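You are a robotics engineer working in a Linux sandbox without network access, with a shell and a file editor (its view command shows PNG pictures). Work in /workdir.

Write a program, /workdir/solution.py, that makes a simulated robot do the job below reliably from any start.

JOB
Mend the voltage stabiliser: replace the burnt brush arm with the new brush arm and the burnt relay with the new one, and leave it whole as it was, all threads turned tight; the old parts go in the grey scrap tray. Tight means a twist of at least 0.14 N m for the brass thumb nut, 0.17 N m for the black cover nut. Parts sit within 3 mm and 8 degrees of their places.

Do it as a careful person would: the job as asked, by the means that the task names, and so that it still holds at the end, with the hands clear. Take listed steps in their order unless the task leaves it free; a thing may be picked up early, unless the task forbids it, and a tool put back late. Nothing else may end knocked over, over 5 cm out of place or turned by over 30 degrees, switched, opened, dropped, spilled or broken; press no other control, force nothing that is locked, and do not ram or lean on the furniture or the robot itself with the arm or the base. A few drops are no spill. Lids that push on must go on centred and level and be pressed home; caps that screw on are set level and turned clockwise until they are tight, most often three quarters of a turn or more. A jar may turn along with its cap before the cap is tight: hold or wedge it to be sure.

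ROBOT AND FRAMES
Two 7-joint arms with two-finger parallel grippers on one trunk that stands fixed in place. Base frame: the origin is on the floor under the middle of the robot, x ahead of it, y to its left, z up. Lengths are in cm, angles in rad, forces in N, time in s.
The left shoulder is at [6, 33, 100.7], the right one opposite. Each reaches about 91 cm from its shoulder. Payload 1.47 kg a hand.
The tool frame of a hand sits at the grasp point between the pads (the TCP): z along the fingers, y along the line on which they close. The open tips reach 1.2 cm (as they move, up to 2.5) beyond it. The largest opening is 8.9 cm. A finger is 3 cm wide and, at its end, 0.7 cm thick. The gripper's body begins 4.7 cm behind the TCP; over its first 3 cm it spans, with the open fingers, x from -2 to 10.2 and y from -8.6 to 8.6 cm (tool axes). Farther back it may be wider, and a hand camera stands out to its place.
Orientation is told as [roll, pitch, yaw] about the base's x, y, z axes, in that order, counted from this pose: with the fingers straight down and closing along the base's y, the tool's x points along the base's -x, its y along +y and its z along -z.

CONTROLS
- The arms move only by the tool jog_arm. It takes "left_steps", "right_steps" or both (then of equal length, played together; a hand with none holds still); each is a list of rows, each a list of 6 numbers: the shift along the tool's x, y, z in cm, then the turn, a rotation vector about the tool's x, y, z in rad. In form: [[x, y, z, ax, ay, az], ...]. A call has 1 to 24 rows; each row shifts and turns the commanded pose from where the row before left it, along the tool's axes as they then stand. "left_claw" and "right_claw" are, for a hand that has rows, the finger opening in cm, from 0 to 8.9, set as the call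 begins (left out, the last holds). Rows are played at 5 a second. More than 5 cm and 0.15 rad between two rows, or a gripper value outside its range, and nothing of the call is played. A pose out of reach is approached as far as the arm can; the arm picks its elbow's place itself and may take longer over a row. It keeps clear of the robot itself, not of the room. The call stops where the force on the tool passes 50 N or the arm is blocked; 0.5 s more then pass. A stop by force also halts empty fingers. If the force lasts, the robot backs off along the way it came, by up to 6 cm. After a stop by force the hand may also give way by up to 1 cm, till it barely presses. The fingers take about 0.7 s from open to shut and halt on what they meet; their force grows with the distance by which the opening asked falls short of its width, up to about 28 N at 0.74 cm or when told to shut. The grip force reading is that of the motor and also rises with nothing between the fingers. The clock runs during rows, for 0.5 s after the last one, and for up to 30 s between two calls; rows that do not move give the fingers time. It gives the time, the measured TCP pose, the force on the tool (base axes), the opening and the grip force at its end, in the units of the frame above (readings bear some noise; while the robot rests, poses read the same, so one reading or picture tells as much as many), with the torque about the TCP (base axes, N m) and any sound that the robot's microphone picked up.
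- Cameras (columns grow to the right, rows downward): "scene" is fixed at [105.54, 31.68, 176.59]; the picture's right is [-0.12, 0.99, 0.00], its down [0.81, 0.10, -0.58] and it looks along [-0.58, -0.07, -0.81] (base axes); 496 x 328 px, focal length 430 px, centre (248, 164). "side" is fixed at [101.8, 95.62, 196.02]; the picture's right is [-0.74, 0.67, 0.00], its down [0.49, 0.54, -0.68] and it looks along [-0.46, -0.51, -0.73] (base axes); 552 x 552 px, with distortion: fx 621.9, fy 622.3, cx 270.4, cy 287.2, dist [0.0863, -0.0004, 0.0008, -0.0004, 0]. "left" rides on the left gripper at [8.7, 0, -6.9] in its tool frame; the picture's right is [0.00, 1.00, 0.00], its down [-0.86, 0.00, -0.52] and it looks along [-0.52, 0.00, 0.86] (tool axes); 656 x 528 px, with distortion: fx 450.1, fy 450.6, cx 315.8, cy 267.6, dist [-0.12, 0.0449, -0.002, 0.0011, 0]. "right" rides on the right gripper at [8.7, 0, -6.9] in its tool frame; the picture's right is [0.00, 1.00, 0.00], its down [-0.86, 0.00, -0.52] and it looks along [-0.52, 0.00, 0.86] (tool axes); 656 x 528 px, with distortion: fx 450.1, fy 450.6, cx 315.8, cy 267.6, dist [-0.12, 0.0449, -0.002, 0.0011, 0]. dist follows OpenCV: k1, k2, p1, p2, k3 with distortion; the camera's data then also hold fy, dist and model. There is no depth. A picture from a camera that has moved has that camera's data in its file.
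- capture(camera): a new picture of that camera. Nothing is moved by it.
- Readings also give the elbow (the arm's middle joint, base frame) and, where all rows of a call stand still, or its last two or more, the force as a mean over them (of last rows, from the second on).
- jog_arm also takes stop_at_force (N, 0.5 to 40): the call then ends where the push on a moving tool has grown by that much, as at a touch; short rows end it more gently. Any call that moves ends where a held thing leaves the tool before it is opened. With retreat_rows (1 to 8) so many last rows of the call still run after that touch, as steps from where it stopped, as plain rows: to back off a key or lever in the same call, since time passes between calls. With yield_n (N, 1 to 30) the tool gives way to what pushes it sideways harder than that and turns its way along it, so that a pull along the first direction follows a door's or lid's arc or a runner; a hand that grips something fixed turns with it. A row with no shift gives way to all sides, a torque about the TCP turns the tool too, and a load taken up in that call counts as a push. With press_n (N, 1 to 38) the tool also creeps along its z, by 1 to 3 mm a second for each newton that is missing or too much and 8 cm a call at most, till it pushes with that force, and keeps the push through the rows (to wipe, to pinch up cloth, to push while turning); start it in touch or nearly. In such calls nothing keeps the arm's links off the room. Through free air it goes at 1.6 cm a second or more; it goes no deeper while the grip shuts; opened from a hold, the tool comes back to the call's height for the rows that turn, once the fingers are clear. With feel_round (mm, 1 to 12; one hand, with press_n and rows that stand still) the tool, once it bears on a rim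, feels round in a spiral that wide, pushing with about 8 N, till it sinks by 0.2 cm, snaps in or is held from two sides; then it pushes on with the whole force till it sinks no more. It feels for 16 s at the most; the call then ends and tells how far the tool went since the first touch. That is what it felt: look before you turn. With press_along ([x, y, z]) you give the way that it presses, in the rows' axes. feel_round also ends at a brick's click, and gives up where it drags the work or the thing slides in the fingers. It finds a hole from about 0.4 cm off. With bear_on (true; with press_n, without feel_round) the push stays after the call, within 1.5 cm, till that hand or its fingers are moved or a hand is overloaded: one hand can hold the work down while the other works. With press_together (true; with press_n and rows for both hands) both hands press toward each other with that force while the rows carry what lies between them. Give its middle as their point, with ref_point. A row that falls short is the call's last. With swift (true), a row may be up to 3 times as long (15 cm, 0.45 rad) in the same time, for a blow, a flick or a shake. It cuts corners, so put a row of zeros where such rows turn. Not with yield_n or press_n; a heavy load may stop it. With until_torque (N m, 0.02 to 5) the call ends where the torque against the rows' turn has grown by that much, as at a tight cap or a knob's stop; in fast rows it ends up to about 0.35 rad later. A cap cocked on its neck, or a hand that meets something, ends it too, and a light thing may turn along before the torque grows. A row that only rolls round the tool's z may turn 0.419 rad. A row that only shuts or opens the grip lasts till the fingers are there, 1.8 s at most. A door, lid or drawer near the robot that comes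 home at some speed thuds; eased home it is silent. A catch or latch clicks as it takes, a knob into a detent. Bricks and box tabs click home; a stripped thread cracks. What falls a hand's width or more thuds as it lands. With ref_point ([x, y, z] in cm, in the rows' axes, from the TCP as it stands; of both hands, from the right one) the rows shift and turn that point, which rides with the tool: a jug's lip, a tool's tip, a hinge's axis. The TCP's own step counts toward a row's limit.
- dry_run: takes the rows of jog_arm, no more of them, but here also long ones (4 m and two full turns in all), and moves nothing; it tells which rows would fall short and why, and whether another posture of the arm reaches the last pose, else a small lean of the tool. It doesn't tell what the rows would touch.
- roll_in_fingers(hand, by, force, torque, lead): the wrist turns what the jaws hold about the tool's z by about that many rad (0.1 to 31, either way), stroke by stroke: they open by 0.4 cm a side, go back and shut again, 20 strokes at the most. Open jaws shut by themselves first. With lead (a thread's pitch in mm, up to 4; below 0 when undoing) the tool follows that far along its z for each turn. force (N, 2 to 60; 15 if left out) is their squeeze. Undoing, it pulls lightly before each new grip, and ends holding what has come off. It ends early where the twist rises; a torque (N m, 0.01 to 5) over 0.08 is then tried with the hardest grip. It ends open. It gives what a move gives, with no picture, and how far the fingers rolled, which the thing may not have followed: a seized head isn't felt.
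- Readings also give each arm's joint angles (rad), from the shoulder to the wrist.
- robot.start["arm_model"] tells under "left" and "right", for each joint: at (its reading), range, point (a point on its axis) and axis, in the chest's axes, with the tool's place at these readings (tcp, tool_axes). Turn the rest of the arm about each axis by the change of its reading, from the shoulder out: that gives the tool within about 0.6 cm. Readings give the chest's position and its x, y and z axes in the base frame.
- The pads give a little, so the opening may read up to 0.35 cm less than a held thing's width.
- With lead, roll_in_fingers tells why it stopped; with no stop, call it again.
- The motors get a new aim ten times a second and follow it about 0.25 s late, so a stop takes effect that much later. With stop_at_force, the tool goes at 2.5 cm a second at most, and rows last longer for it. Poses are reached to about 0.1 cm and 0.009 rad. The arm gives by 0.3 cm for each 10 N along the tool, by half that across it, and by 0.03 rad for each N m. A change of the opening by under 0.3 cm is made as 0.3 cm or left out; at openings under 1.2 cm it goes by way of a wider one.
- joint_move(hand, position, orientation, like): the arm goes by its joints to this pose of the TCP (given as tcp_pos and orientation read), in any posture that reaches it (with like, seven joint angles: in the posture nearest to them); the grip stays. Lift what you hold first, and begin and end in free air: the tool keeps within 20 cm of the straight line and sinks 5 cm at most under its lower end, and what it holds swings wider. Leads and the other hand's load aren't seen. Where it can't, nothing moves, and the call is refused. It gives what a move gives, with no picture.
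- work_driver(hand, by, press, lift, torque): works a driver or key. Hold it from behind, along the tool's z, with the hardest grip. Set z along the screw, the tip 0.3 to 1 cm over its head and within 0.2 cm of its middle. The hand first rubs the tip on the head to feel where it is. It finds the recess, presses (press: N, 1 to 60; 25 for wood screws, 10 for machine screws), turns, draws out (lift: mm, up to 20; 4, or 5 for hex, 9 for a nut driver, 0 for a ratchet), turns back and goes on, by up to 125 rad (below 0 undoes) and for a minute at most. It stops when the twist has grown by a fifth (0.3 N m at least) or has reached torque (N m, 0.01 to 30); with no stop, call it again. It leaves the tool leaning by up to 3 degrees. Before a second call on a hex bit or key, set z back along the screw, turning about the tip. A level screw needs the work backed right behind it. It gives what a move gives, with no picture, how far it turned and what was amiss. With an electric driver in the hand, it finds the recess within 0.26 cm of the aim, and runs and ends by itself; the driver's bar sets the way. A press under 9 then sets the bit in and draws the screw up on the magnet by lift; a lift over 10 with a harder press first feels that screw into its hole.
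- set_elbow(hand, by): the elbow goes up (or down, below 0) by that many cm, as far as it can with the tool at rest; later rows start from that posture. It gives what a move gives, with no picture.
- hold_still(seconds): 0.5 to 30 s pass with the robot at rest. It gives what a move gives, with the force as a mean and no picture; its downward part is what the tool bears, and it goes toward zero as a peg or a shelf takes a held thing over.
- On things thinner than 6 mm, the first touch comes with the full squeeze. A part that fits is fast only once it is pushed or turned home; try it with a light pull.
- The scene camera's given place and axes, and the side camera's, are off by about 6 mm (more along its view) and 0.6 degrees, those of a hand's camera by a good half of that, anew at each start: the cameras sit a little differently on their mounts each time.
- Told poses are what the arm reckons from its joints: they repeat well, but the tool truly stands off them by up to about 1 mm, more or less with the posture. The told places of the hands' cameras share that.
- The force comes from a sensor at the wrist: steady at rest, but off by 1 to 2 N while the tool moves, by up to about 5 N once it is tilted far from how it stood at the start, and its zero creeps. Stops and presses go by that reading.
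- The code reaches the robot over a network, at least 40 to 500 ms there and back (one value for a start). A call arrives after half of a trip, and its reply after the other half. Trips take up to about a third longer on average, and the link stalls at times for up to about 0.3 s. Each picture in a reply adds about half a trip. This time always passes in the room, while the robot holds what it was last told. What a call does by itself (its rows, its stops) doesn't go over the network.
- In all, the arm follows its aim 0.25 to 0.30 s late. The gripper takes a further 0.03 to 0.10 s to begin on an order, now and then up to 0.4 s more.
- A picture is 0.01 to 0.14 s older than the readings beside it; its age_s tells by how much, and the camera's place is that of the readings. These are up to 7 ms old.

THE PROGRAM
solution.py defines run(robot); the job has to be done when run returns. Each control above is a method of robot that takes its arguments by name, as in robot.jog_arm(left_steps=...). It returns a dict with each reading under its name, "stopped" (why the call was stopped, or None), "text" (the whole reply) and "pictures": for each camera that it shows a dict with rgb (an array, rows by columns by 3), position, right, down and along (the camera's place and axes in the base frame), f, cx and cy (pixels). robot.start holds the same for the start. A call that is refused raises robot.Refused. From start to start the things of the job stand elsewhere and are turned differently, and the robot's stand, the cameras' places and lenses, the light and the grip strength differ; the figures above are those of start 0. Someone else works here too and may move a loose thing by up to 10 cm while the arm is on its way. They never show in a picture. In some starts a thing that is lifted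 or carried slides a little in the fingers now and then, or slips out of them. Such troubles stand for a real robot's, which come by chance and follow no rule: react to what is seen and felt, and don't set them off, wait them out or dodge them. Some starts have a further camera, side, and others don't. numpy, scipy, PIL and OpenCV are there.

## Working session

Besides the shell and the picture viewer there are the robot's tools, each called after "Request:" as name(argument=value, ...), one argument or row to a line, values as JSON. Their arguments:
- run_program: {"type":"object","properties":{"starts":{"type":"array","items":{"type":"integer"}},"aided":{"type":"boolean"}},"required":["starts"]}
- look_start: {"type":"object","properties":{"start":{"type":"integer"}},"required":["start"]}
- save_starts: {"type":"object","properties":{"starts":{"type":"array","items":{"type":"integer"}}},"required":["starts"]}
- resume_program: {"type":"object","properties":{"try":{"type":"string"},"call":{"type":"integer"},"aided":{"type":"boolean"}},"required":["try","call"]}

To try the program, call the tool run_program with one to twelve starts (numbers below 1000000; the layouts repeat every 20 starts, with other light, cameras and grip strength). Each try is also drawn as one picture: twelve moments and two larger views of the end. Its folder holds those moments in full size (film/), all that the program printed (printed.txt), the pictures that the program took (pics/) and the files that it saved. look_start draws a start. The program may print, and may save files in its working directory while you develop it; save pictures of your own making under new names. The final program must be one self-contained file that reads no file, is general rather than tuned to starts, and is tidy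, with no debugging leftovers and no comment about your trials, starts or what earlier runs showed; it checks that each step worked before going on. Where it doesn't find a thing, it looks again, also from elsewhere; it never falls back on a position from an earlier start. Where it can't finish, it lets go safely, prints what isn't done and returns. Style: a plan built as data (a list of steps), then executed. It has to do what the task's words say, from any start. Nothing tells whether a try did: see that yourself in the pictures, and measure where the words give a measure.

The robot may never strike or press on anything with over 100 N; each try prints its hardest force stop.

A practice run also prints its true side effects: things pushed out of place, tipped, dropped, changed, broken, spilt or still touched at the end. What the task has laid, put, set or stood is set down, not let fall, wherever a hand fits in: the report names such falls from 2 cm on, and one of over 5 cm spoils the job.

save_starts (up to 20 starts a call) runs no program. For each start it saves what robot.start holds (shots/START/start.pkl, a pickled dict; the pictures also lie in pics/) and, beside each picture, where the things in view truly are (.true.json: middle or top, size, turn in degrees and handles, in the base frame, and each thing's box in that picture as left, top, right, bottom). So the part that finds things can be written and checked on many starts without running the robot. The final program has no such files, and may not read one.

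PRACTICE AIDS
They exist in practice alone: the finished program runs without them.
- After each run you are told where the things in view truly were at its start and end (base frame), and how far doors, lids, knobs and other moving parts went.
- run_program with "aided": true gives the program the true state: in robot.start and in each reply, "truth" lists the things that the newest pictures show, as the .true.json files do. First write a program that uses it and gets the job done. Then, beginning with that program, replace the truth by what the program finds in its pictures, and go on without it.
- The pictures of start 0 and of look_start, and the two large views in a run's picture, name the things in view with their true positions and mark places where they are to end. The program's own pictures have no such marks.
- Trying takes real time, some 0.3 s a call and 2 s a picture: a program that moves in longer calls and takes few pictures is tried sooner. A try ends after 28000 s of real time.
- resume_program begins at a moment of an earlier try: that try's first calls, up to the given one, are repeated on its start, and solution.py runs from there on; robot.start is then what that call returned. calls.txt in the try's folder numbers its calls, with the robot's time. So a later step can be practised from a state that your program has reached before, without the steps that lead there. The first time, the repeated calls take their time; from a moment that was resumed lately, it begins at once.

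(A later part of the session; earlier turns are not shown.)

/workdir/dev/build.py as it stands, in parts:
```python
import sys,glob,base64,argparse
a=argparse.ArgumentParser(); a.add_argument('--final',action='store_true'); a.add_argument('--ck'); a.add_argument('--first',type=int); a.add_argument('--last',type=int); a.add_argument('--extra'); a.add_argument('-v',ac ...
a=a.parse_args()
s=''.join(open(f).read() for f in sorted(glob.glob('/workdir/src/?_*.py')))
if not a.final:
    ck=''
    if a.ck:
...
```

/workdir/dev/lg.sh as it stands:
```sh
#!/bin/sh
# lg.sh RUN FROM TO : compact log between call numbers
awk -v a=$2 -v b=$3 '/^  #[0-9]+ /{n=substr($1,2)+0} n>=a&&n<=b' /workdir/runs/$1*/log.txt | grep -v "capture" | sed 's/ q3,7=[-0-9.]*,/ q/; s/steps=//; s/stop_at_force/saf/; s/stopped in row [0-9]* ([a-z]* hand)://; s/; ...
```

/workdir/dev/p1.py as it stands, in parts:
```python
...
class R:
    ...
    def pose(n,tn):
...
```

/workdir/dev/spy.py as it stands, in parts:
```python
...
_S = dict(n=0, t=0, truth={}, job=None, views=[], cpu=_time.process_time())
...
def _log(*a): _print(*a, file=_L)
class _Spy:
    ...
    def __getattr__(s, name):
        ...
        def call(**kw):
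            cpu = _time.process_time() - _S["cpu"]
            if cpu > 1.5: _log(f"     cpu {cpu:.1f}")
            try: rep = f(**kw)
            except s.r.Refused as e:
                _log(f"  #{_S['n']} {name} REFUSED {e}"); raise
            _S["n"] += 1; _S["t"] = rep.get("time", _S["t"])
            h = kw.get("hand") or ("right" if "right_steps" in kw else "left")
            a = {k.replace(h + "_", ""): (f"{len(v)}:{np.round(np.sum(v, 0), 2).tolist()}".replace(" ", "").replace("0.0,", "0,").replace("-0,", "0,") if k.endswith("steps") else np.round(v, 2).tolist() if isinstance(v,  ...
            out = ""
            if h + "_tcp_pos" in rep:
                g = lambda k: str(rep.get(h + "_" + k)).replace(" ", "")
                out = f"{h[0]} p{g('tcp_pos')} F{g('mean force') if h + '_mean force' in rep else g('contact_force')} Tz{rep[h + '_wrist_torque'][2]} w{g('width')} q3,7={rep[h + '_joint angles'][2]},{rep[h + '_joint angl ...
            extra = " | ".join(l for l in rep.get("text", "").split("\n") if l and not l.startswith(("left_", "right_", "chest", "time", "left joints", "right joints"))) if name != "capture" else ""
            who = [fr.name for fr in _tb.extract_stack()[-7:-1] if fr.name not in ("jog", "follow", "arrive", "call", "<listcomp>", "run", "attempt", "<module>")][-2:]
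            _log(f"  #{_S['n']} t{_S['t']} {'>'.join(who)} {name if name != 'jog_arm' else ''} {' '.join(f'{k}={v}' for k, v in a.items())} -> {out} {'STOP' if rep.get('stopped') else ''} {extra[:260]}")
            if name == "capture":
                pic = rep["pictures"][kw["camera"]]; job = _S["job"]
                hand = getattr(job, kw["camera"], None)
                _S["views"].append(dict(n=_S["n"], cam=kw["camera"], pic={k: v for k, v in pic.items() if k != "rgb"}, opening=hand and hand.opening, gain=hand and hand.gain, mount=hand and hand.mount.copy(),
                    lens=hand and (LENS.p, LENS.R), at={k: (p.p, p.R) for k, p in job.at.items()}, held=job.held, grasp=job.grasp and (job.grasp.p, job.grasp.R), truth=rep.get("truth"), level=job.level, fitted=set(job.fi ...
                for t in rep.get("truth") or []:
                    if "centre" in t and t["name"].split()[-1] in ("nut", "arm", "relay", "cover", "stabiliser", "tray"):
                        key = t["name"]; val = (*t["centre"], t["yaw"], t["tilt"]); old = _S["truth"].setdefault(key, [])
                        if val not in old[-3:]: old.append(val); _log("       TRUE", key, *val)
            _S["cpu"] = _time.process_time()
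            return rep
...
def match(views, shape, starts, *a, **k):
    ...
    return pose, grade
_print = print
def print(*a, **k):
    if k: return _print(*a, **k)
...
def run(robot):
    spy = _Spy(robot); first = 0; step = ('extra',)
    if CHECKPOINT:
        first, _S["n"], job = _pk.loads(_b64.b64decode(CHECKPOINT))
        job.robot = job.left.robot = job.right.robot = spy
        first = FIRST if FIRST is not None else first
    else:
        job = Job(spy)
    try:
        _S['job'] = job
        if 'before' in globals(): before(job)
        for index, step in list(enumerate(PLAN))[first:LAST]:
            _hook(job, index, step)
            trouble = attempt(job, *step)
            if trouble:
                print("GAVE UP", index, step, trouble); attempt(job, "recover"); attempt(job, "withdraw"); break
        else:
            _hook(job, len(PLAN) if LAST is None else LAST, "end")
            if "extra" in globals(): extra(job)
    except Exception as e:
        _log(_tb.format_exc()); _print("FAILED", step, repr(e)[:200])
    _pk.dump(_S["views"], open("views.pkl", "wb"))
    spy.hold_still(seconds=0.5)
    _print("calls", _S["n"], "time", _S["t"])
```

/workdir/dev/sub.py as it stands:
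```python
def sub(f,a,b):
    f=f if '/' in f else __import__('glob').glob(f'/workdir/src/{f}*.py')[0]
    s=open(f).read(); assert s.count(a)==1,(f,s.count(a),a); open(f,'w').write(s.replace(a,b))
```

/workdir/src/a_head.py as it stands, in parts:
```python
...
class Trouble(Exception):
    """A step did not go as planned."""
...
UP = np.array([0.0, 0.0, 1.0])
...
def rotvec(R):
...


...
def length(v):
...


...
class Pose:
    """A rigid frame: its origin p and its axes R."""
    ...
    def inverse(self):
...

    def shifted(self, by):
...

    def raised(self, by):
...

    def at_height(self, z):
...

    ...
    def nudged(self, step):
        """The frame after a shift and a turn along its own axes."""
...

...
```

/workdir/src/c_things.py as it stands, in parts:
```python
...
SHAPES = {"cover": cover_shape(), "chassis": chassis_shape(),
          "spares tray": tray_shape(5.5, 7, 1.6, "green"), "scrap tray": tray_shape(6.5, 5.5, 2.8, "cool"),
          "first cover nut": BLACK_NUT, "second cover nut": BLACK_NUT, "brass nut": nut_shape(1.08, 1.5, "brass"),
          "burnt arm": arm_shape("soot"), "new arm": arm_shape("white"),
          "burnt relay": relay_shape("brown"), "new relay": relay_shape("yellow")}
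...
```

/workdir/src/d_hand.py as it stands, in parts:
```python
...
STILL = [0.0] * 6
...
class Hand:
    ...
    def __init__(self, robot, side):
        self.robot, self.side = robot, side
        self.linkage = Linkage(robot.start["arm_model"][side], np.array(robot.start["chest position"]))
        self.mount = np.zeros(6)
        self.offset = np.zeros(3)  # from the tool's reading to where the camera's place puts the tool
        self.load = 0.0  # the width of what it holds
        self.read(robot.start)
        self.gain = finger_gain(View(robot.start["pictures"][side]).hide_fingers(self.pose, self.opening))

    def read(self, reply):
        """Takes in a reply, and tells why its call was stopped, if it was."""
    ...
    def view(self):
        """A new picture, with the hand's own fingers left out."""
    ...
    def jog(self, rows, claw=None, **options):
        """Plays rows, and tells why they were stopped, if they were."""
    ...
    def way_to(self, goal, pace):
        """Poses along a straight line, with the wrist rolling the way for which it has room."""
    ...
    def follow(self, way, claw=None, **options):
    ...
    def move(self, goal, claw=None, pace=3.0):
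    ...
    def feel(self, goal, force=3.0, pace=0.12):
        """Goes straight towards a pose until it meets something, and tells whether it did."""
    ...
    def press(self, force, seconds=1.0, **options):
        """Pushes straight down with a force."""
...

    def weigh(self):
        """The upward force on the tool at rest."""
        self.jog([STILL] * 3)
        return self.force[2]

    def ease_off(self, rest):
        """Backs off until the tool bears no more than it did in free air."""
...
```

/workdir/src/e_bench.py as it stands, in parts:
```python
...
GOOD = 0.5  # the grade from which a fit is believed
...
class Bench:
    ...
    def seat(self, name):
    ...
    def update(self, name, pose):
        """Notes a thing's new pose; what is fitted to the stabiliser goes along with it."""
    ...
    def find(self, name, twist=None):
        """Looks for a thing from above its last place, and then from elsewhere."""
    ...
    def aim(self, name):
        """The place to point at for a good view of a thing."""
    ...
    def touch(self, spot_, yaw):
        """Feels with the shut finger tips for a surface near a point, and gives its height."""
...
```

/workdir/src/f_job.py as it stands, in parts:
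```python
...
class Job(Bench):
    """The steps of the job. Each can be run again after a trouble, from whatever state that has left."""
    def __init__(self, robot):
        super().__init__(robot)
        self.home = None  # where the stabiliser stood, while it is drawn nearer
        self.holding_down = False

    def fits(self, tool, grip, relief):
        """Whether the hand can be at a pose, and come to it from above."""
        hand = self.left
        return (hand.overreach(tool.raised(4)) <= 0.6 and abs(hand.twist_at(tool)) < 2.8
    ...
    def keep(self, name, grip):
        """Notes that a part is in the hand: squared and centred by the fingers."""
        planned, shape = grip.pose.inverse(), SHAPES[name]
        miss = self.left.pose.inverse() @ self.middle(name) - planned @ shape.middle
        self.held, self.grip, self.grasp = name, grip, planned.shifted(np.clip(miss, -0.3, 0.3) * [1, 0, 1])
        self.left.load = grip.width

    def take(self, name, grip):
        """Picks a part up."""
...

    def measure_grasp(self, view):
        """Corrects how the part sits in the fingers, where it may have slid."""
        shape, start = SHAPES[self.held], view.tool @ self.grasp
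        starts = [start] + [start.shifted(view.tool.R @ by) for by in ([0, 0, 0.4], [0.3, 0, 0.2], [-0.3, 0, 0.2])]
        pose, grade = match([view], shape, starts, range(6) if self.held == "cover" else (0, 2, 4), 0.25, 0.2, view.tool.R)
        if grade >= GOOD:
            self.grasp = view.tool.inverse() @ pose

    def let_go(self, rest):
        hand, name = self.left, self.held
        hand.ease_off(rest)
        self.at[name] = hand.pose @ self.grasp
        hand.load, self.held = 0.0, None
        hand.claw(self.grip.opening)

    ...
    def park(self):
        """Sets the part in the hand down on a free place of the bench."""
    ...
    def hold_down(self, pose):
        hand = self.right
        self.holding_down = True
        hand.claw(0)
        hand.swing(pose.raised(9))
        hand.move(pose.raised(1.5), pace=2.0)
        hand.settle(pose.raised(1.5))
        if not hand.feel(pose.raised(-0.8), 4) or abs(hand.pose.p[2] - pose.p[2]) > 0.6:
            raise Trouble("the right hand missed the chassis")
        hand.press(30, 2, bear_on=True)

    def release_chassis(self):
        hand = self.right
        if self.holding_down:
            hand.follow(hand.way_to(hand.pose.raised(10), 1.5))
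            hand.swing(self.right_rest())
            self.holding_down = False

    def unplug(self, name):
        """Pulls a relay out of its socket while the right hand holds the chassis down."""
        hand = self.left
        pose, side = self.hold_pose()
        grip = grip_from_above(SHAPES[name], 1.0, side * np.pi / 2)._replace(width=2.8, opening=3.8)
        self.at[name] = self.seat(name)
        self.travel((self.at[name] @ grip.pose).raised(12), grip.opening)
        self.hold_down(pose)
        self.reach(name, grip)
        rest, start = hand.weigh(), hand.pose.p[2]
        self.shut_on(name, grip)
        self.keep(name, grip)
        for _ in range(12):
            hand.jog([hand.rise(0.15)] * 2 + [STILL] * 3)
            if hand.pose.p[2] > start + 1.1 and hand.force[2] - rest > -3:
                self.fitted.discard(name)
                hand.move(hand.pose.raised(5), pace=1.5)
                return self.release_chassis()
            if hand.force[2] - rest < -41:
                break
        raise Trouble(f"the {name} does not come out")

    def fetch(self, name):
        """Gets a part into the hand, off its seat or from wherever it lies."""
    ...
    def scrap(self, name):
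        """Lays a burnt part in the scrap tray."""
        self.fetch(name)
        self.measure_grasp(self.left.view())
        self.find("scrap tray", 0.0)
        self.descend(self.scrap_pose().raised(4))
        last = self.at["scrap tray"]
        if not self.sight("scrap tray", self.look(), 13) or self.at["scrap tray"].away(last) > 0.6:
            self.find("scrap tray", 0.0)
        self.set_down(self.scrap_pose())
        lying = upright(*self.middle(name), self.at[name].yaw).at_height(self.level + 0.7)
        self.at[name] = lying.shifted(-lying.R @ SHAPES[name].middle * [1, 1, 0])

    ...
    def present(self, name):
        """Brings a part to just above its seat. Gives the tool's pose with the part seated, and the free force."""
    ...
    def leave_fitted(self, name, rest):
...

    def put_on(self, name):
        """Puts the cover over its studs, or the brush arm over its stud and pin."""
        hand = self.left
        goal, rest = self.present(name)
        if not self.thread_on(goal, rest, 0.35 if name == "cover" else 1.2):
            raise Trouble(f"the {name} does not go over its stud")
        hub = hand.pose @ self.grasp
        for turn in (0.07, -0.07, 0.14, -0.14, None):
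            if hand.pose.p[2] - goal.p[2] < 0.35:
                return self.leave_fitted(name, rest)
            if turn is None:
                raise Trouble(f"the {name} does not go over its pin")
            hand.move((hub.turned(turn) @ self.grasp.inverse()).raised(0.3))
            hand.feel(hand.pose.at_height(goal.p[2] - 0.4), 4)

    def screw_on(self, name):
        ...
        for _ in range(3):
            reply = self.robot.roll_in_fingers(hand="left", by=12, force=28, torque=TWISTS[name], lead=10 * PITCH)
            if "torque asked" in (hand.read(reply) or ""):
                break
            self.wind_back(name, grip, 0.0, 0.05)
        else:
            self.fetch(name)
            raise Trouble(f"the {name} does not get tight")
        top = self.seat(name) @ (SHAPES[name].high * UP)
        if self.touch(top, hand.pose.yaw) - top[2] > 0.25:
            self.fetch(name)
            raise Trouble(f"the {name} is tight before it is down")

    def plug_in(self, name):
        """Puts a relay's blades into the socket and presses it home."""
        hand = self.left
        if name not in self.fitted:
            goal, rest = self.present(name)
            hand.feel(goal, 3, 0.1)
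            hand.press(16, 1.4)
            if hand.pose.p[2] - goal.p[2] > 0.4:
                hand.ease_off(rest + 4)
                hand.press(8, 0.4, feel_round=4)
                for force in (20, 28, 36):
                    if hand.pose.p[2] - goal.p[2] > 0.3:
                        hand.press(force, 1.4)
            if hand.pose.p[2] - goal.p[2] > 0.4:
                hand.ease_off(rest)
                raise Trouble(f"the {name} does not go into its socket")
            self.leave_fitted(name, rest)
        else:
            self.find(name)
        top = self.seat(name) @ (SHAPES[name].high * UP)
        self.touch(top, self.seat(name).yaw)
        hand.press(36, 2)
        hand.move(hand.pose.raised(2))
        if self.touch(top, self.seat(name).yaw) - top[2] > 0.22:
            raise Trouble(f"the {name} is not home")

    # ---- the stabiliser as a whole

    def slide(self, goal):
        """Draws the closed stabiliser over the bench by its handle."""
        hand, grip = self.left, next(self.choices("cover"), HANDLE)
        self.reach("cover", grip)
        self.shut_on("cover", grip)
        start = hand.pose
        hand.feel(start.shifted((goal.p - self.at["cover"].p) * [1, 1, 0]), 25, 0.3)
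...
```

```bash
cd /workdir; dev/lg.sh 027_start7 336 490 170 | grep -v "match\|travel>\|>travel\|TRUE [vgr]\|TRUE black\|wind_back>roll\|claw "
```

```text
 #336 t639.6 present>move 3:[-0.03,0.02,0.93] > p[56.97,18.54,86.91] F[0.5,0.0,-0.4] Tz0.0 w2.12 q-0.45 
 #337 t641.0 present>weigh 3:[0] > p[56.96,18.54,86.92] F[0.52,0.0,-0.47] Tz0.0 w2.12 q-0.45 
 #338 t644.2 thread_on>feel 17:[0.01,0,1.93] saf=3.5 > p[56.95,18.55,85.8] F[0.7,-0.1,-0.1] Tz0.02 w2.12 q-0.463 STOP 
 #340 t646.5 screw_on>move 2:[-0.01,0,-2.5] > p[56.95,18.53,88.31] F[0.4,0.1,-0.3] Tz0.0 w3.23 q-0.438 
 TRUE brass thumb nut 56.9 18.5 83.8 -129.0 0
 #343 t653.3 reach>move 2:[0.05,-0.02,0,0,0.01,-0.0] > p[56.89,18.54,88.58] F[0.3,0.0,0.1] Tz0.01 w3.23 q2.037 
 #344 t655.5 reach>feel 7:[0.01,0.06,2.78] saf=6 > p[56.98,18.67,85.73] F[0.5,0.2,-0.2] Tz0.01 w3.23 q2.016 
 #345 t656.5 reach>settle 1:[-0.03,-0.1,-0.07,0,0,0.01] > p[56.94,18.55,85.87] F[0.4,0.1,-0.1] Tz0.01 w3.23 q2.011 
 #346 t657.5 reach>settle 1:[0.02,0.01,0.05] > p[56.85,18.61,85.81] F[0.6,0.1,-0.1] Tz0.0 w3.23 q2.011 
 #347 t658.4 reach>settle 1:[-0.04,0.02,0] > p[56.88,18.51,85.75] F[0.5,0.0,-0.2] Tz0.01 w3.23 q2.011 
 #349 t660.6 _run_code>screw_on 1:[0,0,0.1] > p[56.97,18.5,85.77] F[0.5,0.3,2.1] Tz0.0 w2.16 q2.011 
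 #350 t663.8 screw_on>roll 12:[0,0,0.07,0,0,4.61] until_torque=0.12 > p[56.98,18.59,85.71] F[-0.2,2.8,3.1] Tz0.02 w2.16 q-2.194 
 #353 t669.5 wind_back>move 2:[0.04,0.05,-0.19] > p[56.95,18.52,85.8] F[0.5,0.0,-0.2] Tz0.01 w3.23 q2.169 
 #355 t673.9 screw_on>roll 12:[0,0,0.08,0,0,4.77] until_torque=0.12 > p[56.95,18.54,85.71] F[-0.4,0.1,2.7] Tz0.03 w2.12 q-2.178 
 #359 t683.7 screw_on>roll 12:[0,0,0.08,0,0,4.78] until_torque=0.12 > p[56.95,18.53,85.62] F[-0.3,0.4,3.0] Tz0.03 w2.21 q-2.178 
 #363 t693.4 screw_on>roll 12:[0,0,0.08,0,0,4.77] until_torque=0.12 > p[56.91,18.52,85.46] F[-0.3,-2.4,-0.1] Tz0.03 w2.12 q-2.175 
 #366 t699.1 wind_back>move 2:[0.04,-0.03,-0.13] > p[56.88,18.6,85.51] F[0.0,0.1,-0.2] Tz0.01 w3.19 q2.171 
 #368 t704.3 screw_on>roll 12:[0,0,0.08,0,0,4.77] until_torque=0.12 > p[56.89,18.5,85.45] F[0.0,-1.8,0.3] Tz0.03 w2.16 q-2.178 
 #372 t713.3 screw_on>roll 12:[0,0,0.08,0,0,4.78] until_torque=0.12 > p[56.88,18.48,85.37] F[0.1,-1.0,2.4] Tz0.03 w2.16 q-2.185 
 #375 t719.5 wind_back>move 2:[-0.03,0.06,-0.14] > p[56.9,18.64,85.41] F[0.4,-0.1,-0.3] Tz0.0 w3.23 q2.176 
 #377 t724.8 screw_on>roll 12:[0,0,0.08,0,0,4.78] until_torque=0.12 > p[56.87,18.46,85.32] F[0.0,-2.9,-0.1] Tz0.02 w2.12 q-2.175 
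 #381 t734.6 screw_on>roll 12:[0,0,0.08,0,0,4.77] until_torque=0.12 > p[56.97,18.6,85.17] F[1.9,0.8,0.0] Tz-0.01 w2.16 q-1.854 STOP the torque grew by the amount asked
 #384 t738.9 wind_back>move 2:[0.02,-0.06,-0.18] > p[56.94,18.6,85.41] F[0.5,0.1,0.0] Tz0.0 w3.23 q-0.166 
 #385 t751.5 _run_code>screw_on roll_in_fingers by=12 force=28 torque=0.24 lead=1.0 > p[56.96,18.52,85.41] F[0.51,0.25,-0.07] Tz0.01 w3.19 q-0.504 STOP fingers rolled: 0.
 #388 t757.5 touch>feel 19:[-0.04,0,3.79] saf=3 > p[56.92,18.56,86.52] F[0.3,0.2,0.3] Tz0.01 w0.0 q-0.485 STOP 
 #389 t758.7 touch>move 2:[0,0,-0.5] > p[56.98,18.52,87.0] F[0.4,0.1,-0.1] Tz0.01 w0.0 q-0.482 
 #390 t761.5 touch>feel 15:[-0.07,-0.01,0.88] saf=3 > p[56.98,18.54,86.53] F[0.4,0.1,0.2] Tz0.01 w0.0 q-0.485 STOP 
STEP 12 ('scrap', 'burnt relay') call 390 t761.5 level 75.92
 TRUE new brush arm 56.9 16.9 81.8 -91.0 0
 TRUE brass thumb nut 56.9 18.5 83.3 -136.0 0
 #396 t773.1 hold_down>swing joint_move -> r p[49.15,8.09,95.52] F[0.6,-0.4,0.5] Tz0.11 w0.0 q-1.712 
 #397 t774.9 hold_down>move 5:[-0.05,-6.55,3.74] -> r p[49.12,8.01,87.9] F[0.6,0.1,0.1] Tz0.06 w0.0 q-1.646 
 #398 t775.9 hold_down>settle 1:[0,0.1,0.01,-0.01,0,0.0] -> r p[49.22,8.0,88.02] F[0.3,-0.2,0.5] Tz0.07 w0.0 q-1.637 
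 #399 t776.8 hold_down>settle 1:[0.05,-0.03,0] -> r p[49.21,8.01,88.01] F[0.4,-0.3,0.3] Tz0.08 w0.0 q-1.637 
 #400 t781.1 hold_down>feel 20:[0.05,-2.02,1.15] saf=4 -> r p[49.19,8.05,86.42] F[0.4,-0.2,0.9] Tz0.07 w0.0 q-1.623 STOP 
 #401 t783.9 hold_down>press 10:[0] press_n=30 press_along=[-0.0, -0.87, 0.5] bear_on=True -> r p[49.14,8.02,86.33] F[-8.19,-8.48,24.72] Tz0.04 w0.0 q-1.614 
 #403 t786.8 descend>feel 3:[0.12,-0.02,1.08] saf=7 > p[55.71,11.06,85.97] F[0.2,-0.1,-0.1] Tz0.0 w3.8 q0.091 
 #405 t788.4 reach>move 2:[-0.06,-0.08,0] > p[55.62,11.24,85.98] F[0.6,0.1,-0.1] Tz0.01 w3.8 q0.089 
 #406 t791.0 reach>feel 9:[0.03,0.09,3.21] saf=6 > p[55.67,11.18,82.74] F[0.3,-0.2,-0.2] Tz0.01 w3.8 q0.056 
 #407 t792.0 reach>settle 1:[-0.01,0.04,-0.03,-0.01,0,-0.0] > p[55.61,11.16,82.79] F[0.5,0.1,-0.4] Tz0.01 w3.8 q0.051 
 #408 t793.4 unplug>weigh 3:[0] > p[55.65,11.11,82.74] F[0.3,0.08,-0.41] Tz0.02 w3.8 q0.051 
 #410 t796.5 fetch>unplug 5:[0,0,-0.3] > p[55.66,11.18,82.84] F[0.79,1.39,-5.44] Tz0.01 w2.79 q0.051 
 #411 t798.3 fetch>unplug 5:[0,0,-0.3] > p[55.66,11.18,82.84] F[2.08,2.25,-13.04] Tz0.0 w2.79 q0.051 
 #412 t800.1 fetch>unplug 5:[0,0,-0.3] > p[55.63,11.19,82.95] F[3.77,0.55,-17.27] Tz0.02 w2.79 q0.052 
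 #413 t801.9 fetch>unplug 5:[0,0,-0.3] > p[55.6,11.17,83.12] F[4.86,0.17,-19.18] Tz0.03 w2.79 q0.054 
 #414 t803.7 fetch>unplug 5:[0,0,-0.3] > p[55.68,11.1,84.28] F[0.57,0.08,-0.45] Tz0.0 w2.79 q0.065 heard: pop
 #415 t805.6 unplug>move 5:[-0.02,0.02,-5.0] > p[55.67,11.08,89.28] F[0.6,0.1,-0.5] Tz0.01 w2.79 q0.119 
 #416 t808.0 unplug>release_chassis 8:[0.02,8.86,-4.63] -> r p[49.52,8.37,94.31] F[0.6,0.1,0.5] Tz0.06 w0.0 q-1.691 
 #417 t812.4 release_chassis>swing joint_move -> r p[28.03,-52.05,105.95] F[0.2,-0.1,0.4] Tz0.02 w0.0 q1.234 
 TRUE burnt relay 55.6 11.0 87.0 -91.0 0
 TRUE burnt relay 48.5 -22.3 88.7 -143.0 5
 TRUE burnt relay 46.7 -22.1 82.2 128.0 0
 #424 t823.8 descend>feel 2:[0.03,0.01,0.58] saf=7 > p[46.69,-22.0,82.58] F[0.6,0.0,-0.3] Tz0.01 w2.79 q-1.637 
 #425 t825.1 set_down>weigh 3:[0] > p[46.67,-22.01,82.57] F[0.57,0.15,-0.42] Tz0.01 w2.79 q-1.635 
 #426 t827.1 set_down>feel 6:[-0.01,0.03,1.67] saf=4 > p[46.65,-21.98,80.87] F[0.4,0.4,-0.4] Tz0.01 w2.79 q-1.642 
 #427 t828.9 set_down>feel 14:[-0.01,0,1.67] saf=3.0 > p[46.65,-22.01,80.73] F[0.5,0.3,0.5] Tz0.01 w2.79 q-1.641 STOP 
STEP 13 ('plug_in', 'new relay') call 428 t830.0 level 75.92
 TRUE burnt relay 46.6 -22.1 78.4 128.0 0
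 #435 t842.8 descend>feel 3:[-0.19,0.08,1.06] saf=7 > p[64.49,-4.06,84.49] F[0.5,0.4,-0.2] Tz0.02 w3.19 q-1.384 
 #437 t844.4 reach>move 2:[0.04,-0.08,0.01,0.01,0,-0.03] > p[64.58,-4.18,84.56] F[0.2,0.3,-0.1] Tz0.02 w3.19 q-1.356 
 #438 t846.8 reach>feel 8:[-0.5,0.03,3.13] saf=6 > p[64.62,-4.15,81.46] F[0.5,0.2,-0.4] Tz0.02 w3.19 q-1.367 
 #439 t847.8 reach>settle 1:[-0.04,0.06,0.07] > p[64.49,-4.11,81.38] F[0.4,0.3,0.0] Tz0.02 w3.19 q-1.372 
 #440 t848.7 reach>settle 1:[0,-0.05,-0.01] > p[64.56,-4.09,81.28] F[0.5,0.2,0.0] Tz0.02 w3.19 q-1.367 
 #441 t849.7 reach>settle 1:[0.02,0,-0.06] > p[64.56,-4.09,81.46] F[0.5,0.1,-0.2] Tz0.02 w3.19 q-1.37 
 #443 t852.9 lift_out>feel 4:[0.17,0,-1.19] saf=9 > p[64.55,-4.08,82.62] F[0.4,0.3,-0.7] Tz0.02 w2.08 q-1.363 
 TRUE new relay 55.5 11.0 87.6 -91.0 1
 #447 t859.0 descend>feel 5:[-0.25,0.06,2.26] saf=7 > p[55.62,11.35,85.31] F[0.5,0.3,-0.7] Tz0.02 w2.08 q-1.494 
 TRUE new relay 55.6 11.0 82.8 -91.0 0
 #449 t860.9 present>move 3:[0.22,0.01,0.74,0,-0.04,-0.01] > p[55.64,11.02,84.62] F[0.4,0.5,-0.4] Tz0.02 w2.08 q-1.445 
 #450 t861.9 present>settle 1:[-0.02,0.03,0.02,0,0,-0.01] > p[55.63,11.0,84.58] F[0.5,0.6,-0.4] Tz0.02 w2.08 q-1.436 
 #451 t863.2 present>weigh 3:[0] > p[55.63,11.0,84.59] F[0.43,0.48,-0.45] Tz0.02 w2.08 q-1.436 
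 #452 t866.2 plug_in>feel 13:[-0.16,0.02,1.28] saf=3 > p[55.61,11.07,83.78] F[0.5,0.2,0.4] Tz0.02 w2.08 q-1.454 STOP 
 #453 t868.4 plug_in>press 7:[0] press_n=16 press_along=[-0.1, 0.0, 0.99] > p[55.76,11.04,83.78] F[-3.86,2.11,13.88] Tz-0.01 w2.08 q-1.461 
 #454 t870.0 plug_in>ease_off 4:[0.04,0,-0.37] > p[55.73,11.02,83.78] F[-0.18,0.86,7.48] Tz0.01 w2.08 q-1.454 
 #455 t871.5 plug_in>ease_off 4:[0.01,0,-0.12] > p[55.73,11.02,83.78] F[0.58,0.53,6.4] Tz0.03 w2.08 q-1.452 
 #456 t873.1 plug_in>ease_off 4:[0.01,0,-0.07] > p[55.73,11.02,83.78] F[1.17,0.36,5.36] Tz0.03 w2.08 q-1.452 
 #457 t890.1 plug_in>press 2:[0] press_n=8 press_along=[-0.1, 0.01, 0.99] feel_round=4 > p[55.71,11.22,83.56] F[-0.15,-0.19,7.43] Tz0.02 w2.08 q-1.456 the left tool went 
 #458 t891.7 let_go>ease_off 4:[0.03,0,-0.27] > p[55.71,11.21,83.56] F[1.76,2.24,-2.12] Tz0.03 w2.08 q-1.449 
 #462 t897.9 descend>feel 6:[-0.06,0.03,2.73] saf=7 > p[55.6,11.0,86.76] F[0.4,0.3,0.0] Tz0.01 w0.0 q-1.295 
 #463 t900.4 touch>feel 18:[0.06,-0.01,3.5] saf=3 > p[55.64,10.98,85.6] F[0.4,0.3,0.2] Tz0.0 w0.0 q-1.3 STOP 
 #464 t901.6 touch>move 2:[0,0,-0.5] > p[55.59,11.01,86.13] F[0.5,0.5,-0.4] Tz-0.01 w0.0 q-1.297 
 #465 t905.0 touch>feel 16:[0.03,-0.05,0.93] saf=3 > p[55.6,11.02,85.59] F[0.3,0.5,0.3] Tz0.03 w0.0 q-1.299 STOP 
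 #466 t907.7 plug_in>press 10:[0] press_n=36 press_along=[0.0, -0.0, 1.0] > p[56.43,11.22,85.38] F[-0.66,6.29,27.75] Tz-0.15 w0.0 q-1.306 
 #467 t908.9 plug_in>move 2:[0,-0.04,-2.0] > p[55.89,11.19,85.43] F[1.1,3.4,8.0] Tz-0.02 w0.0 q-1.297 
 #468 t910.5 plug_in>move 4:[-0.04,-0.56,-1.94,0.02,0,-0.0] > p[56.14,11.05,86.89] F[0.4,0.3,-0.5] Tz-0.01 w0.0 q-1.286 
 #470 t914.6 touch>feel 19:[-0.03,0.02,3.79] saf=3 > p[55.68,10.94,85.45] F[0.6,0.7,0.2] Tz0.01 w0.0 q-1.299 STOP 
 #471 t915.8 touch>move 2:[0,0,-0.5] > p[55.6,10.93,85.99] F[0.2,0.2,-0.3] Tz0.01 w0.0 q-1.286 
 #472 t919.1 touch>feel 16:[-0.01,-0.08,0.94,0,0.01,-0.0] saf=3 > p[55.66,10.88,85.44] F[0.4,0.3,0.4] Tz0.0 w0.0 q-1.297 STOP 
TROUBLE the new relay is not home @ _run_module_as_main>_run_code><module>>run>attempt>plug_in
 #473 t920.4 recover>weigh 3:[0] > p[55.67,10.88,85.44] F[0.5,0.22,0.1] Tz0.0 w0.0 q-1.297 
 #474 t922.6 recover>feel 7:[0.01,-0.01,-3.0] saf=15 > p[55.63,10.91,88.49] F[0.2,0.4,-0.4] Tz0.0 w0.0 q-1.278 
 TRUE new relay 55.7 11.1 80.9 -91.0 5
 #479 t929.9 descend>feel 7:[0,0.02,3.15] saf=7 > p[55.59,11.12,86.88] F[0.2,0.4,-0.2] Tz0.0 w0.0 q-1.283 
 #480 t932.7 touch>feel 19:[0,-0.04,3.62] saf=3 > p[55.66,11.14,85.44] F[0.5,0.6,0.3] Tz0.02 w0.0 q-1.29 STOP 
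 #481 t933.9 touch>move 2:[0,0,-0.5] > p[55.63,11.13,85.97] F[0.4,0.2,-0.2] Tz0.0 w0.0 q-1.286 
 #482 t937.2 touch>feel 16:[-0.01,-0.03,0.93] saf=3 > p[55.65,11.11,85.44] F[0.6,0.2,0.7] Tz0.01 w0.0 q-1.288 STOP 
 #483 t939.9 plug_in>press 10:[0] press_n=36 press_along=[-0.0, 0.0, 1.0] > p[56.28,11.14,85.43] F[-3.94,4.52,28.64] Tz-0.08 w0.0 q-1.293 
 #484 t941.1 plug_in>move 2:[0.01,-0.03,-2.0] > p[55.84,11.17,85.45] F[0.4,1.4,7.9] Tz-0.01 w0.0 q-1.283 
 #485 t942.7 plug_in>move 4:[0.03,-0.46,-1.98,0.01,0.01,0.0] > p[56.15,11.12,86.99] F[0.3,0.2,-0.2] Tz0.0 w0.0 q-1.278 
 #487 t946.7 touch>feel 19:[-0.08,-0.03,3.77,0,-0.01,0.0] saf=3 > p[55.62,11.1,85.47] F[0.4,0.1,0.1] Tz0.0 w0.0 q-1.278 STOP 
 #488 t947.9 touch>move 2:[0,0,-0.5] > p[55.58,11.13,85.96] F[0.4,0.5,-0.2] Tz0.0 w0.0 q-1.276 
 #489 t951.2 touch>feel 15:[0.03,-0.04,0.89] saf=3 > p[55.63,11.06,85.48] F[0.6,0.3,0.6] Tz-0.01 w0.0 q-1.276 STOP 
TROUBLE the new relay is not home @ _run_module_as_main>_run_code><module>>run>attempt>plug_in
 #490 t952.6 recover>weigh 3:[0] > p[55.62,11.06,85.48] F[0.46,0.33,0.24] Tz0.0 w0.0 q-1.276 
```

```bash
cd /workdir; dev/lg.sh 027_start7 446 449 220 | grep match;  dev/lg.sh 027_start7 457 457 420; dev/lg.sh 027_start7 385 385 420;  cat > dev/x6.py <<'EOF'


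def true_pose(job, name):
    job.left.view()
    return [(*t['centre'], t['yaw'], t['tilt']) for t in _S["views"][-1]["truth"] if t["name"] == name]

def push(hand, line, force, rest, floor):
    for _ in range(25):
        step = hand.pose.inverse() @ line.at_height(hand.pose.p[2])
        f = hand.force - rest
        row = 0.7 * np.r_[step.p, rotvec(step.R)] + np.r_[(0.02 * f * [1, 1, 0] - 0.13 * UP) @ hand.pose.R, 0, 0, 0]
        hand.jog([row] + [STILL] * 3)
        _log("   push", (hand.pose.p - line.p).round(2), rotvec(hand.pose.R @ line.R.T).round(3), (hand.force - rest).round(1))
        if hand.force[2] - rest[2] > force or hand.pose.p[2] < floor: break

def before(job):
    hand = job.left
    Job.measure_grasp = lambda s, v: None
    goal, rest = job.present("new relay"); rest3 = hand.force.copy()
    print(true_pose(job, "new relay"), goal.p)
    hand.feel(goal, 3, 0.1); print("touch", hand.pose.p - goal.p)
    if hand.pose.p[2] - goal.p[2] > 0.62:
        hand.press(8, 0.4, feel_round=4); print("spiral", hand.pose.p - goal.p)
    push(hand, Pose(hand.pose.p, goal.R), 38, rest3, goal.p[2] - 0.2)
    print(true_pose(job, "new relay"), hand.pose.p - goal.p)
    job.leave_fitted("new relay", rest)
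    top = job.seat("new relay") @ [0, 0, 3.3]
    print("top", job.touch(top, job.seat("new relay").yaw) - top[2])
    line = hand.pose; hand.weigh(); push(hand, line, 40, rest3, line.p[2] - 1)
    print(true_pose(job, "new relay"), hand.pose.p - line.p)
    raise KeyError("done")
EOF
python dev/build.py --ck 027_start7:13 --extra dev/x6.py
```

```text
 match new relay n4 (55.67,11.15,81.44 y-91.0 t0.2) -> (55.67,11.22,81.23 y-91.0 t2.6) mid[55.67, 11.29, 82.88] g0.71
 match chassis n5 (56.56,15.95,75.92 y-91.0 t0.0) -> (56.50,15.88,75.92 y-90.6 t0.0) mid[56.5, 15.88, 76.34] g0.51
 #457 t890.1 plug_in>press 2:[0] press_n=8 press_along=[-0.1, 0.01, 0.99] feel_round=4 > p[55.71,11.22,83.56] F[-0.15,-0.19,7.43] Tz0.02 w2.08 q-1.456 the left tool went since the first touch: [-0.02, 0.2, -0.25]
 #385 t751.5 _run_code>screw_on roll_in_fingers by=12 force=28 torque=0.24 lead=1.0 > p[56.96,18.52,85.41] F[0.51,0.25,-0.07] Tz0.01 w3.19 q-0.504 STOP fingers rolled: 0.175 | strokes: 2 | stopped: the twist at the wrist rose to the torque asked for
/workdir/runs/027_start7/ck13_428.pkl
```

Request:
resume_program(
  try="027_start7",
  call=428,
  aided=true,
)

```text
start 7: the program ran to its end; ended at 976 s after 91 calls; force stops 0; side effects: vs relay is still touched; picture: runs/028_start7/film.png
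truly, at the start (base frame, cm): voltage stabiliser middle [56.5, 15.9, 81.1], turned -91.0 degrees; new brush arm middle [58.5, -3.9, 77.6], turned -96.0 degrees; red steel cover middle [56.5, 15.9, 82.4], turned -91.0 degrees; new relay middle [64.5, -4.5, 78.9], turned -96.0 degrees; black cover nut middle [60.3, 8.8, 85.8], turned -91.0 degrees; black cover nut middle [52.6, 23.0, 85.8], turned -91.0 degrees; scrap top [49.1, -23.1, 76.4], turned -65.0 degrees; green spares tray middle [61.5, -4.1, 76.8], turned -96.0 degrees; grey scrap tray middle [49.1, -23.1, 77.4], turned -65.0 degrees
truly, at the end (base frame, cm): voltage stabiliser middle [56.3, 15.9, 81.1], turned -92.0 degrees; new brush arm middle [56.7, 16.9, 81.8], turned -92.0 degrees; red steel cover middle [55.9, 41.9, 81.6], turned -91.0 degrees; new relay middle [55.4, 11.2, 80.5], turned -91.0 degrees; brass thumb nut middle [56.8, 18.5, 83.3], turned -136.0 degrees; black cover nut middle [42.9, 13.9, 76.8], turned 124.0 degrees; black cover nut middle [42.8, 5.7, 76.8], turned -58.0 degrees; burnt brush arm middle [49.5, -21.8, 77.0], turned -52.0 degrees; burnt relay middle [46.6, -22.1, 78.4], turned 128.0 degrees; scrap top [49.1, -23.1, 76.4], turned -65.0 degrees; green spares tray middle [61.5, -4.1, 76.8], turned -96.0 degrees; soldering iron cord middle [77.1, 28.5, 76.7]; large screwdriver middle [86.0, 33.5, 77.1], turned -15.0 degrees; grey scrap tray middle [49.1, -23.1, 77.4], turned -65.0 degrees; steel parts dish middle [82.0, -18.0, 77.0], turned -90.0 degrees; white solvent dish middle [74.0, -29.0, 77.7], turned -90.0 degrees
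[(55.6, 11.0, 81.9, -90.0, 0)] [55.65 11.43 83.07]
touch [ 0.08 -0.01  0.8 ]
spiral [-0.15  0.15  0.48]
[(55.6, 11.1, 80.5, -91.0, 0)] [-0.    0.09 -0.12]
top 0.032074762410005064
[(55.4, 11.2, 80.5, -91.0, 0)] [ 0.    0.02 -0.03]
FAILED ('extra',) KeyError('done')
calls 519 time 975.5
```

```bash
cd /workdir; grep "push \[\|heard" runs/028_start7/log.txt | sed 's/.*heard/heard/' | cut -c1-100
```

```text
   push [ 0.13 -0.09  0.01] [-0.01 -0.01 -0.01] [ 1.6 -1.1  2.1]
   push [ 0.12 -0.11  0.02] [-0.01 -0.01  0.  ] [ 2.6 -2.4  4.4]
   push [ 0.17 -0.12  0.02] [ 0. -0.  0.] [ 3.  -2.3  6.1]
   push [ 0.18 -0.1   0.01] [-0.01  0.    0.  ] [ 3.6 -3.5  7. ]
   push [ 0.14 -0.1   0.01] [-0.01 -0.01 -0.  ] [ 3.6 -3.5  9.6]
   push [ 0.15 -0.1   0.01] [-0.01 -0.01 -0.  ] [ 3.2 -3.2 11.4]
   push [ 0.17 -0.15  0.  ] [ 0.01  0.   -0.  ] [ 3.  -3.3 12.9]
   push [ 0.18 -0.12 -0.01] [-0.  0.  0.] [ 3.1 -2.8 14.4]
   push [ 0.16 -0.11 -0.02] [-0. -0.  0.] [ 3.4 -3.  16.8]
   push [ 0.16 -0.1  -0.07] [-0. -0.  0.] [ 3.2 -2.9 17.7]
   push [ 0.15 -0.13 -0.1 ] [ 0. -0.  0.] [ 4.1 -3.3 19. ]
   push [ 0.15 -0.11 -0.12] [-0. -0. -0.] [ 3.6 -3.9 20. ]
   push [ 0.13 -0.12 -0.11] [ 0.   -0.01 -0.  ] [ 3.9 -2.8 22.4]
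   push [ 0.15 -0.08 -0.16] [-0.01  0.   -0.01] [ 3.4 -3.6 23.8]
   push [ 0.15 -0.11 -0.18] [-0. -0.  0.] [ 2.5 -2.2 25.8]
   push [ 0.16 -0.09 -0.19] [-0.  0.  0.] [ 3.4 -3.5 26.6]
heard: snap
   push [ 0.16 -0.08 -0.53] [-0.  0.  0.] [ 4.8 -3.1 23.4]
   push [ 0.16 -0.08 -0.53] [-0.  0. -0.] [ 5.8 -3.4 24.2]
   push [ 0.16 -0.08 -0.53] [-0.  0. -0.] [ 4.9 -3.  26.2]
   push [ 0.16 -0.07 -0.54] [-0.  0. -0.] [ 4.  -2.6 28. ]
   push [ 0.17 -0.06 -0.57] [0. 0. 0.] [ 2.4 -1.7 31.2]
   push [ 0.15 -0.04 -0.58] [ 0.   -0.01  0.  ] [ 3.6 -2.  32.3]
   push [ 0.15 -0.05 -0.58] [ 0.   -0.01  0.  ] [ 2.5 -0.8 34.9]
   push [ 0.16 -0.05 -0.59] [ 0. -0.  0.] [ 3.5 -1.1 35.5]
   push [ 0.16 -0.05 -0.59] [ 0. -0.  0.] [ 2.4 -0.7 37.5]
   push [0.   0.03 0.01] [-0. -0.  0.] [-0.2  0.5  2.4]
   push [0.03 0.01 0.01] [-0.   -0.   -0.01] [-0.4  0.4  4.7]
   push [0.03 0.01 0.01] [-0.   -0.01 -0.  ] [-0.4  0.7  7.6]
   push [ 0.08  0.   -0.01] [0. 0. 0.] [-0.4  0.7  8.9]
   push [ 0.09  0.   -0.02] [-0. -0.  0.] [-0.2  0.6 10.3]
   push [ 0.03  0.   -0.02] [-0. -0.  0.] [-0.2  0.7 11.7]
   push [ 0.03  0.   -0.02] [-0.   -0.01  0.  ] [-0.5  1.1 14.6]
   push [ 0.05  0.   -0.03] [ 0.    0.   -0.01] [-0.6  1.2 16. ]
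   push [ 0.1   0.01 -0.05] [-0. -0.  0.] [-0.3  1.2 17. ]
   push [ 0.04  0.02 -0.05] [-0. -0.  0.] [-0.2  1.1 18.5]
   push [ 0.03  0.01 -0.07] [-0.  0. -0.] [-1.6  1.2 21.8]
   push [ 0.03  0.01 -0.08] [-0. -0. -0.] [-2.3  1.7 23.8]
   push [ 0.01  0.   -0.08] [ 0. -0. -0.] [-1.   1.8 24.6]
   push [ 0.    0.   -0.08] [-0. -0. -0.] [-1.8  1.  26.1]
   push [ 0.01  0.01 -0.08] [-0.  0. -0.] [-0.7  0.5 26.9]
   push [ 0.01  0.01 -0.08] [-0.  0. -0.] [-2.6  1.2 30.5]
   push [ 0.01  0.01 -0.08] [-0. -0. -0.] [-1.4  0.9 31.5]
   push [ 0.01  0.   -0.08] [-0. -0.  0.] [-2.1  1.7 33.2]
   push [ 0.    0.01 -0.08] [-0.   -0.01  0.01] [-1.8  1.8 35.9]
   push [ 0.01  0.01 -0.09] [-0. -0.  0.] [-2.9  1.6 37.7]
   push [ 0.    0.01 -0.09] [-0.   -0.01  0.  ] [-1.5  1.7 38.6]
   push [ 0.01  0.01 -0.09] [-0. -0.  0.] [-2.8  0.3 40.2]
```

```bash
cd /workdir/dev; python - <<'EOF'
from sub import sub
sub('d_hand','''    def weigh(self):''','''    def bear(self, force, floor=-np.inf):
        """Pushes down from a touch, step by step up to a force or down to a height, and keeps pushing.

        The arm gives sideways under a load, so each step also steers against drift and sideways force.
        """
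        self.weigh()
        start, rest = self.pose, self.force
        self.aim = self.aim or start
        for _ in range(30):
            drift, load = self.pose.inverse() @ start.at_height(self.pose.p[2]), self.force - rest
            if load[2] > force or self.pose.p[2] < floor:
                break
            row = 0.7 * np.r_[drift.p, rotvec(drift.R)]
            row[:3] += (0.025 * load * [1, 1, 0] - 0.2 * UP) @ self.pose.R
            self.aim = self.aim.nudged(row)
            if self.jog([row, STILL, STILL, STILL]):
                self.aim = None
                break

    def relax(self):
        """Takes back the push of `bear`."""
        aim, self.aim = self.aim, None
        if aim:
            self.follow([aim, self.pose])

    def weigh(self):''')
sub('d_hand','''        self.load = 0.0  # the width of what it holds
''','''        self.load = 0.0  # the width of what it holds
        self.aim = None  # the commanded pose, while it bears on something
''')
sub('d_hand','''        self.aim = self.aim or start
''','''        self.aim = start
''')
sub('f_','''        hand.press(30, 2, bear_on=True)
''','''        hand.bear(30)
''')
sub('f_','''            hand.follow(hand.way_to(hand.pose.raised(10), 1.5))
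''','''            hand.relax()
            hand.move(hand.pose.raised(10), pace=1.5)
''')
s=open('/workdir/src/f_job.py').read()
a=s.index('    def plug_in(self, name):'); b=s.index('    # ---- the stabiliser as a whole')
s=s[:a]+'''    def plug_in(self, name):
        """Puts a relay's blades into the socket and presses it home."""
        hand = self.left
        if name in self.fitted and not self.held:
            self.find(name)
        else:
            goal, rest = self.present(name)
            hand.feel(goal, 3, 0.1)
            for _ in range(2):
                if hand.pose.p[2] - goal.p[2] > 0.6:
                    hand.press(8, 0.4, feel_round=4)
                    hand.ease_off(rest)
            if hand.pose.p[2] - goal.p[2] > 0.68:
                raise Trouble(f"the {name} does not find its slots")
            hand.bear(36, goal.p[2] - 0.2)
            hand.relax()
            self.leave_fitted(name, rest)
        if self.proud(name) > 0.15:
            hand.bear(40)
            hand.relax()
            if self.proud(name) > 0.22:
                self.fetch(name)
                raise Trouble(f"the {name} is not home")

'''+s[b:]
open('/workdir/src/f_job.py','w').write(s)
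sub('f_','''        top = self.seat(name) @ (SHAPES[name].high * UP)
        if self.touch(top, hand.pose.yaw) - top[2] > 0.25:
''','''        if self.proud(name) > 0.25:
''')
sub('f_','''    def put_on(self, name):''','''    def proud(self, name):
        """How much higher a fitted part stands than it does when home, as the finger tips feel it."""
        top = self.seat(name) @ (SHAPES[name].high * UP)
        return self.touch(top, self.seat(name).yaw) - top[2]

    def put_on(self, name):''')
sub('f_','''        self.left.load = grip.width
''','''        self.left.load = grip.width
        self.outline = self.held_outline(self.left.view(), self.grasp)
''')
s=open('/workdir/src/f_job.py').read()
a=s.index('    def measure_grasp(self, view):'); b=s.index('    def let_go(self, rest):')
s=s[:a]+'''    def held_outline(self, view, near):
        """Where a view shows the part in the hand, in the tool's frame; None if it is not clearly seen."""
        shifts = [0, 0, 0], [0, 0, 0.4], [0.3, 0, 0.2], [-0.3, 0, 0.2]
        pose, grade = match([view], SHAPES[self.held], [view.tool @ near.shifted(by) for by in shifts],
                            (0, 2, 4), 0.25, 0.2, view.tool.R)
        return view.tool.inverse() @ pose if grade >= GOOD else None

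    def check_grasp(self, view):
        """Corrects how the part sits in the fingers, if it has slid since they closed on it."""
        before, now = self.outline, self.outline and self.held_outline(view, self.outline)
        points = SHAPES[self.held].solids[0]
        if now and length((now @ points - before @ points).mean(0)) > 0.2:
            self.grasp, self.outline = now @ before.inverse() @ self.grasp, now

'''+s[b:]
s=s.replace('self.measure_grasp(','self.check_grasp(')
s=s.replace('''        self.holding_down = False

    def fits''','''        self.holding_down = False
        self.outline = None  # where the camera saw the part in the hand, in the tool's frame
        self.doubts = 0  # how many troubles there were with the present grasp

    def fits''')
s=s.replace('''        self.left.load = grip.width
        self.outline''','''        self.left.load, self.doubts = grip.width, 0
        self.outline''')
s=s.replace('''        hand.weigh()
        if name and (hand.opening''','''        hand.relax()
        hand.weigh()
        if name and (hand.opening''')
s=s.replace('''        self.release_chassis()

    def withdraw''','''        self.release_chassis()
        self.doubts += 1
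        if self.held and self.doubts > 1:
            self.park()

    def withdraw''')
open('/workdir/src/f_job.py','w').write(s)
sub('./spy.py','''        job.robot = job.left.robot = job.right.robot = spy
''','''        job.robot = job.left.robot = job.right.robot = spy
        for o, d in ((job, dict(outline=None, doubts=0)), (job.left, dict(aim=None)), (job.right, dict(aim=None))): o.__dict__.update({**d, **o.__dict__})
''')
sub('./spy.py','''_print = print
''','''_check = Job.check_grasp
def _cg(self, view):
    old, seen = self.grasp, self.outline; now = seen and self.held_outline(view, seen); m = SHAPES[self.held].middle
    _check(self, view)
    _log("     GRASP", self.held, seen and (seen @ m - old @ m).round(2), now and (now @ m - seen @ m).round(2), now and np.degrees(rotvec(now.R @ seen.R.T)[1]).round(1), "CHANGED" if self.grasp is not old else "")
Job.check_grasp = _cg
_proud = Job.proud
def _pr(self, name):
    v = _proud(self, name); _log("     PROUD", name, round(v, 2)); return v
Job.proud = _pr
_print = print
''')
EOF
sed -i 's/if fr.name not in ("jog",/if fr.name not in ("_run_code", "_run_module_as_main", "_pr", "jog",/' spy.py
cd ..; python dev/build.py --ck 027_start7:13
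```

```text
/workdir/runs/027_start7/ck13_428.pkl
```

Request:
resume_program(
  try="027_start7",
  call=428,
  aided=true,
)

```text
start 7: the program ran to its end; ended at 1301 s after 246 calls; force stops 0; side effects: none; picture: runs/029_start7/film.png
truly, at the start (base frame, cm): voltage stabiliser middle [56.5, 15.9, 81.1], turned -91.0 degrees; new brush arm middle [58.5, -3.9, 77.6], turned -96.0 degrees; red steel cover middle [56.5, 15.9, 82.4], turned -91.0 degrees; new relay middle [64.5, -4.5, 78.9], turned -96.0 degrees; black cover nut middle [60.3, 8.8, 85.8], turned -91.0 degrees; black cover nut middle [52.6, 23.0, 85.8], turned -91.0 degrees; scrap top [49.1, -23.1, 76.4], turned -65.0 degrees; green spares tray middle [61.5, -4.1, 76.8], turned -96.0 degrees; grey scrap tray middle [49.1, -23.1, 77.4], turned -65.0 degrees
truly, at the end (base frame, cm): voltage stabiliser middle [56.4, 15.9, 81.1], turned -92.0 degrees; new brush arm middle [56.8, 16.9, 81.8], turned -92.0 degrees; red steel cover middle [56.4, 15.9, 82.4], turned -92.0 degrees; new relay middle [55.4, 11.1, 80.6], turned -91.0 degrees; brass thumb nut middle [56.9, 18.5, 83.3], turned -136.0 degrees; black cover nut middle [60.2, 8.8, 85.8], turned -167.0 degrees; black cover nut middle [52.6, 23.0, 85.8], turned -68.0 degrees; burnt brush arm middle [49.5, -21.8, 77.0], turned -52.0 degrees; burnt relay middle [46.6, -22.1, 78.4], turned 128.0 degrees; scrap top [49.1, -23.1, 76.4], turned -65.0 degrees
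truly, parts that move: nipper handle turns from 0 (shut) to 30 (open) degrees: 29.8 at the start, 29.8 to 29.8 on the way, 29.8 at the end; iron temperature wheel turns from -125 (shut) to 125 (open) degrees: 25 at the start, 25 to 25 on the way, 25 at the end
calls 674 time 1300.5
```

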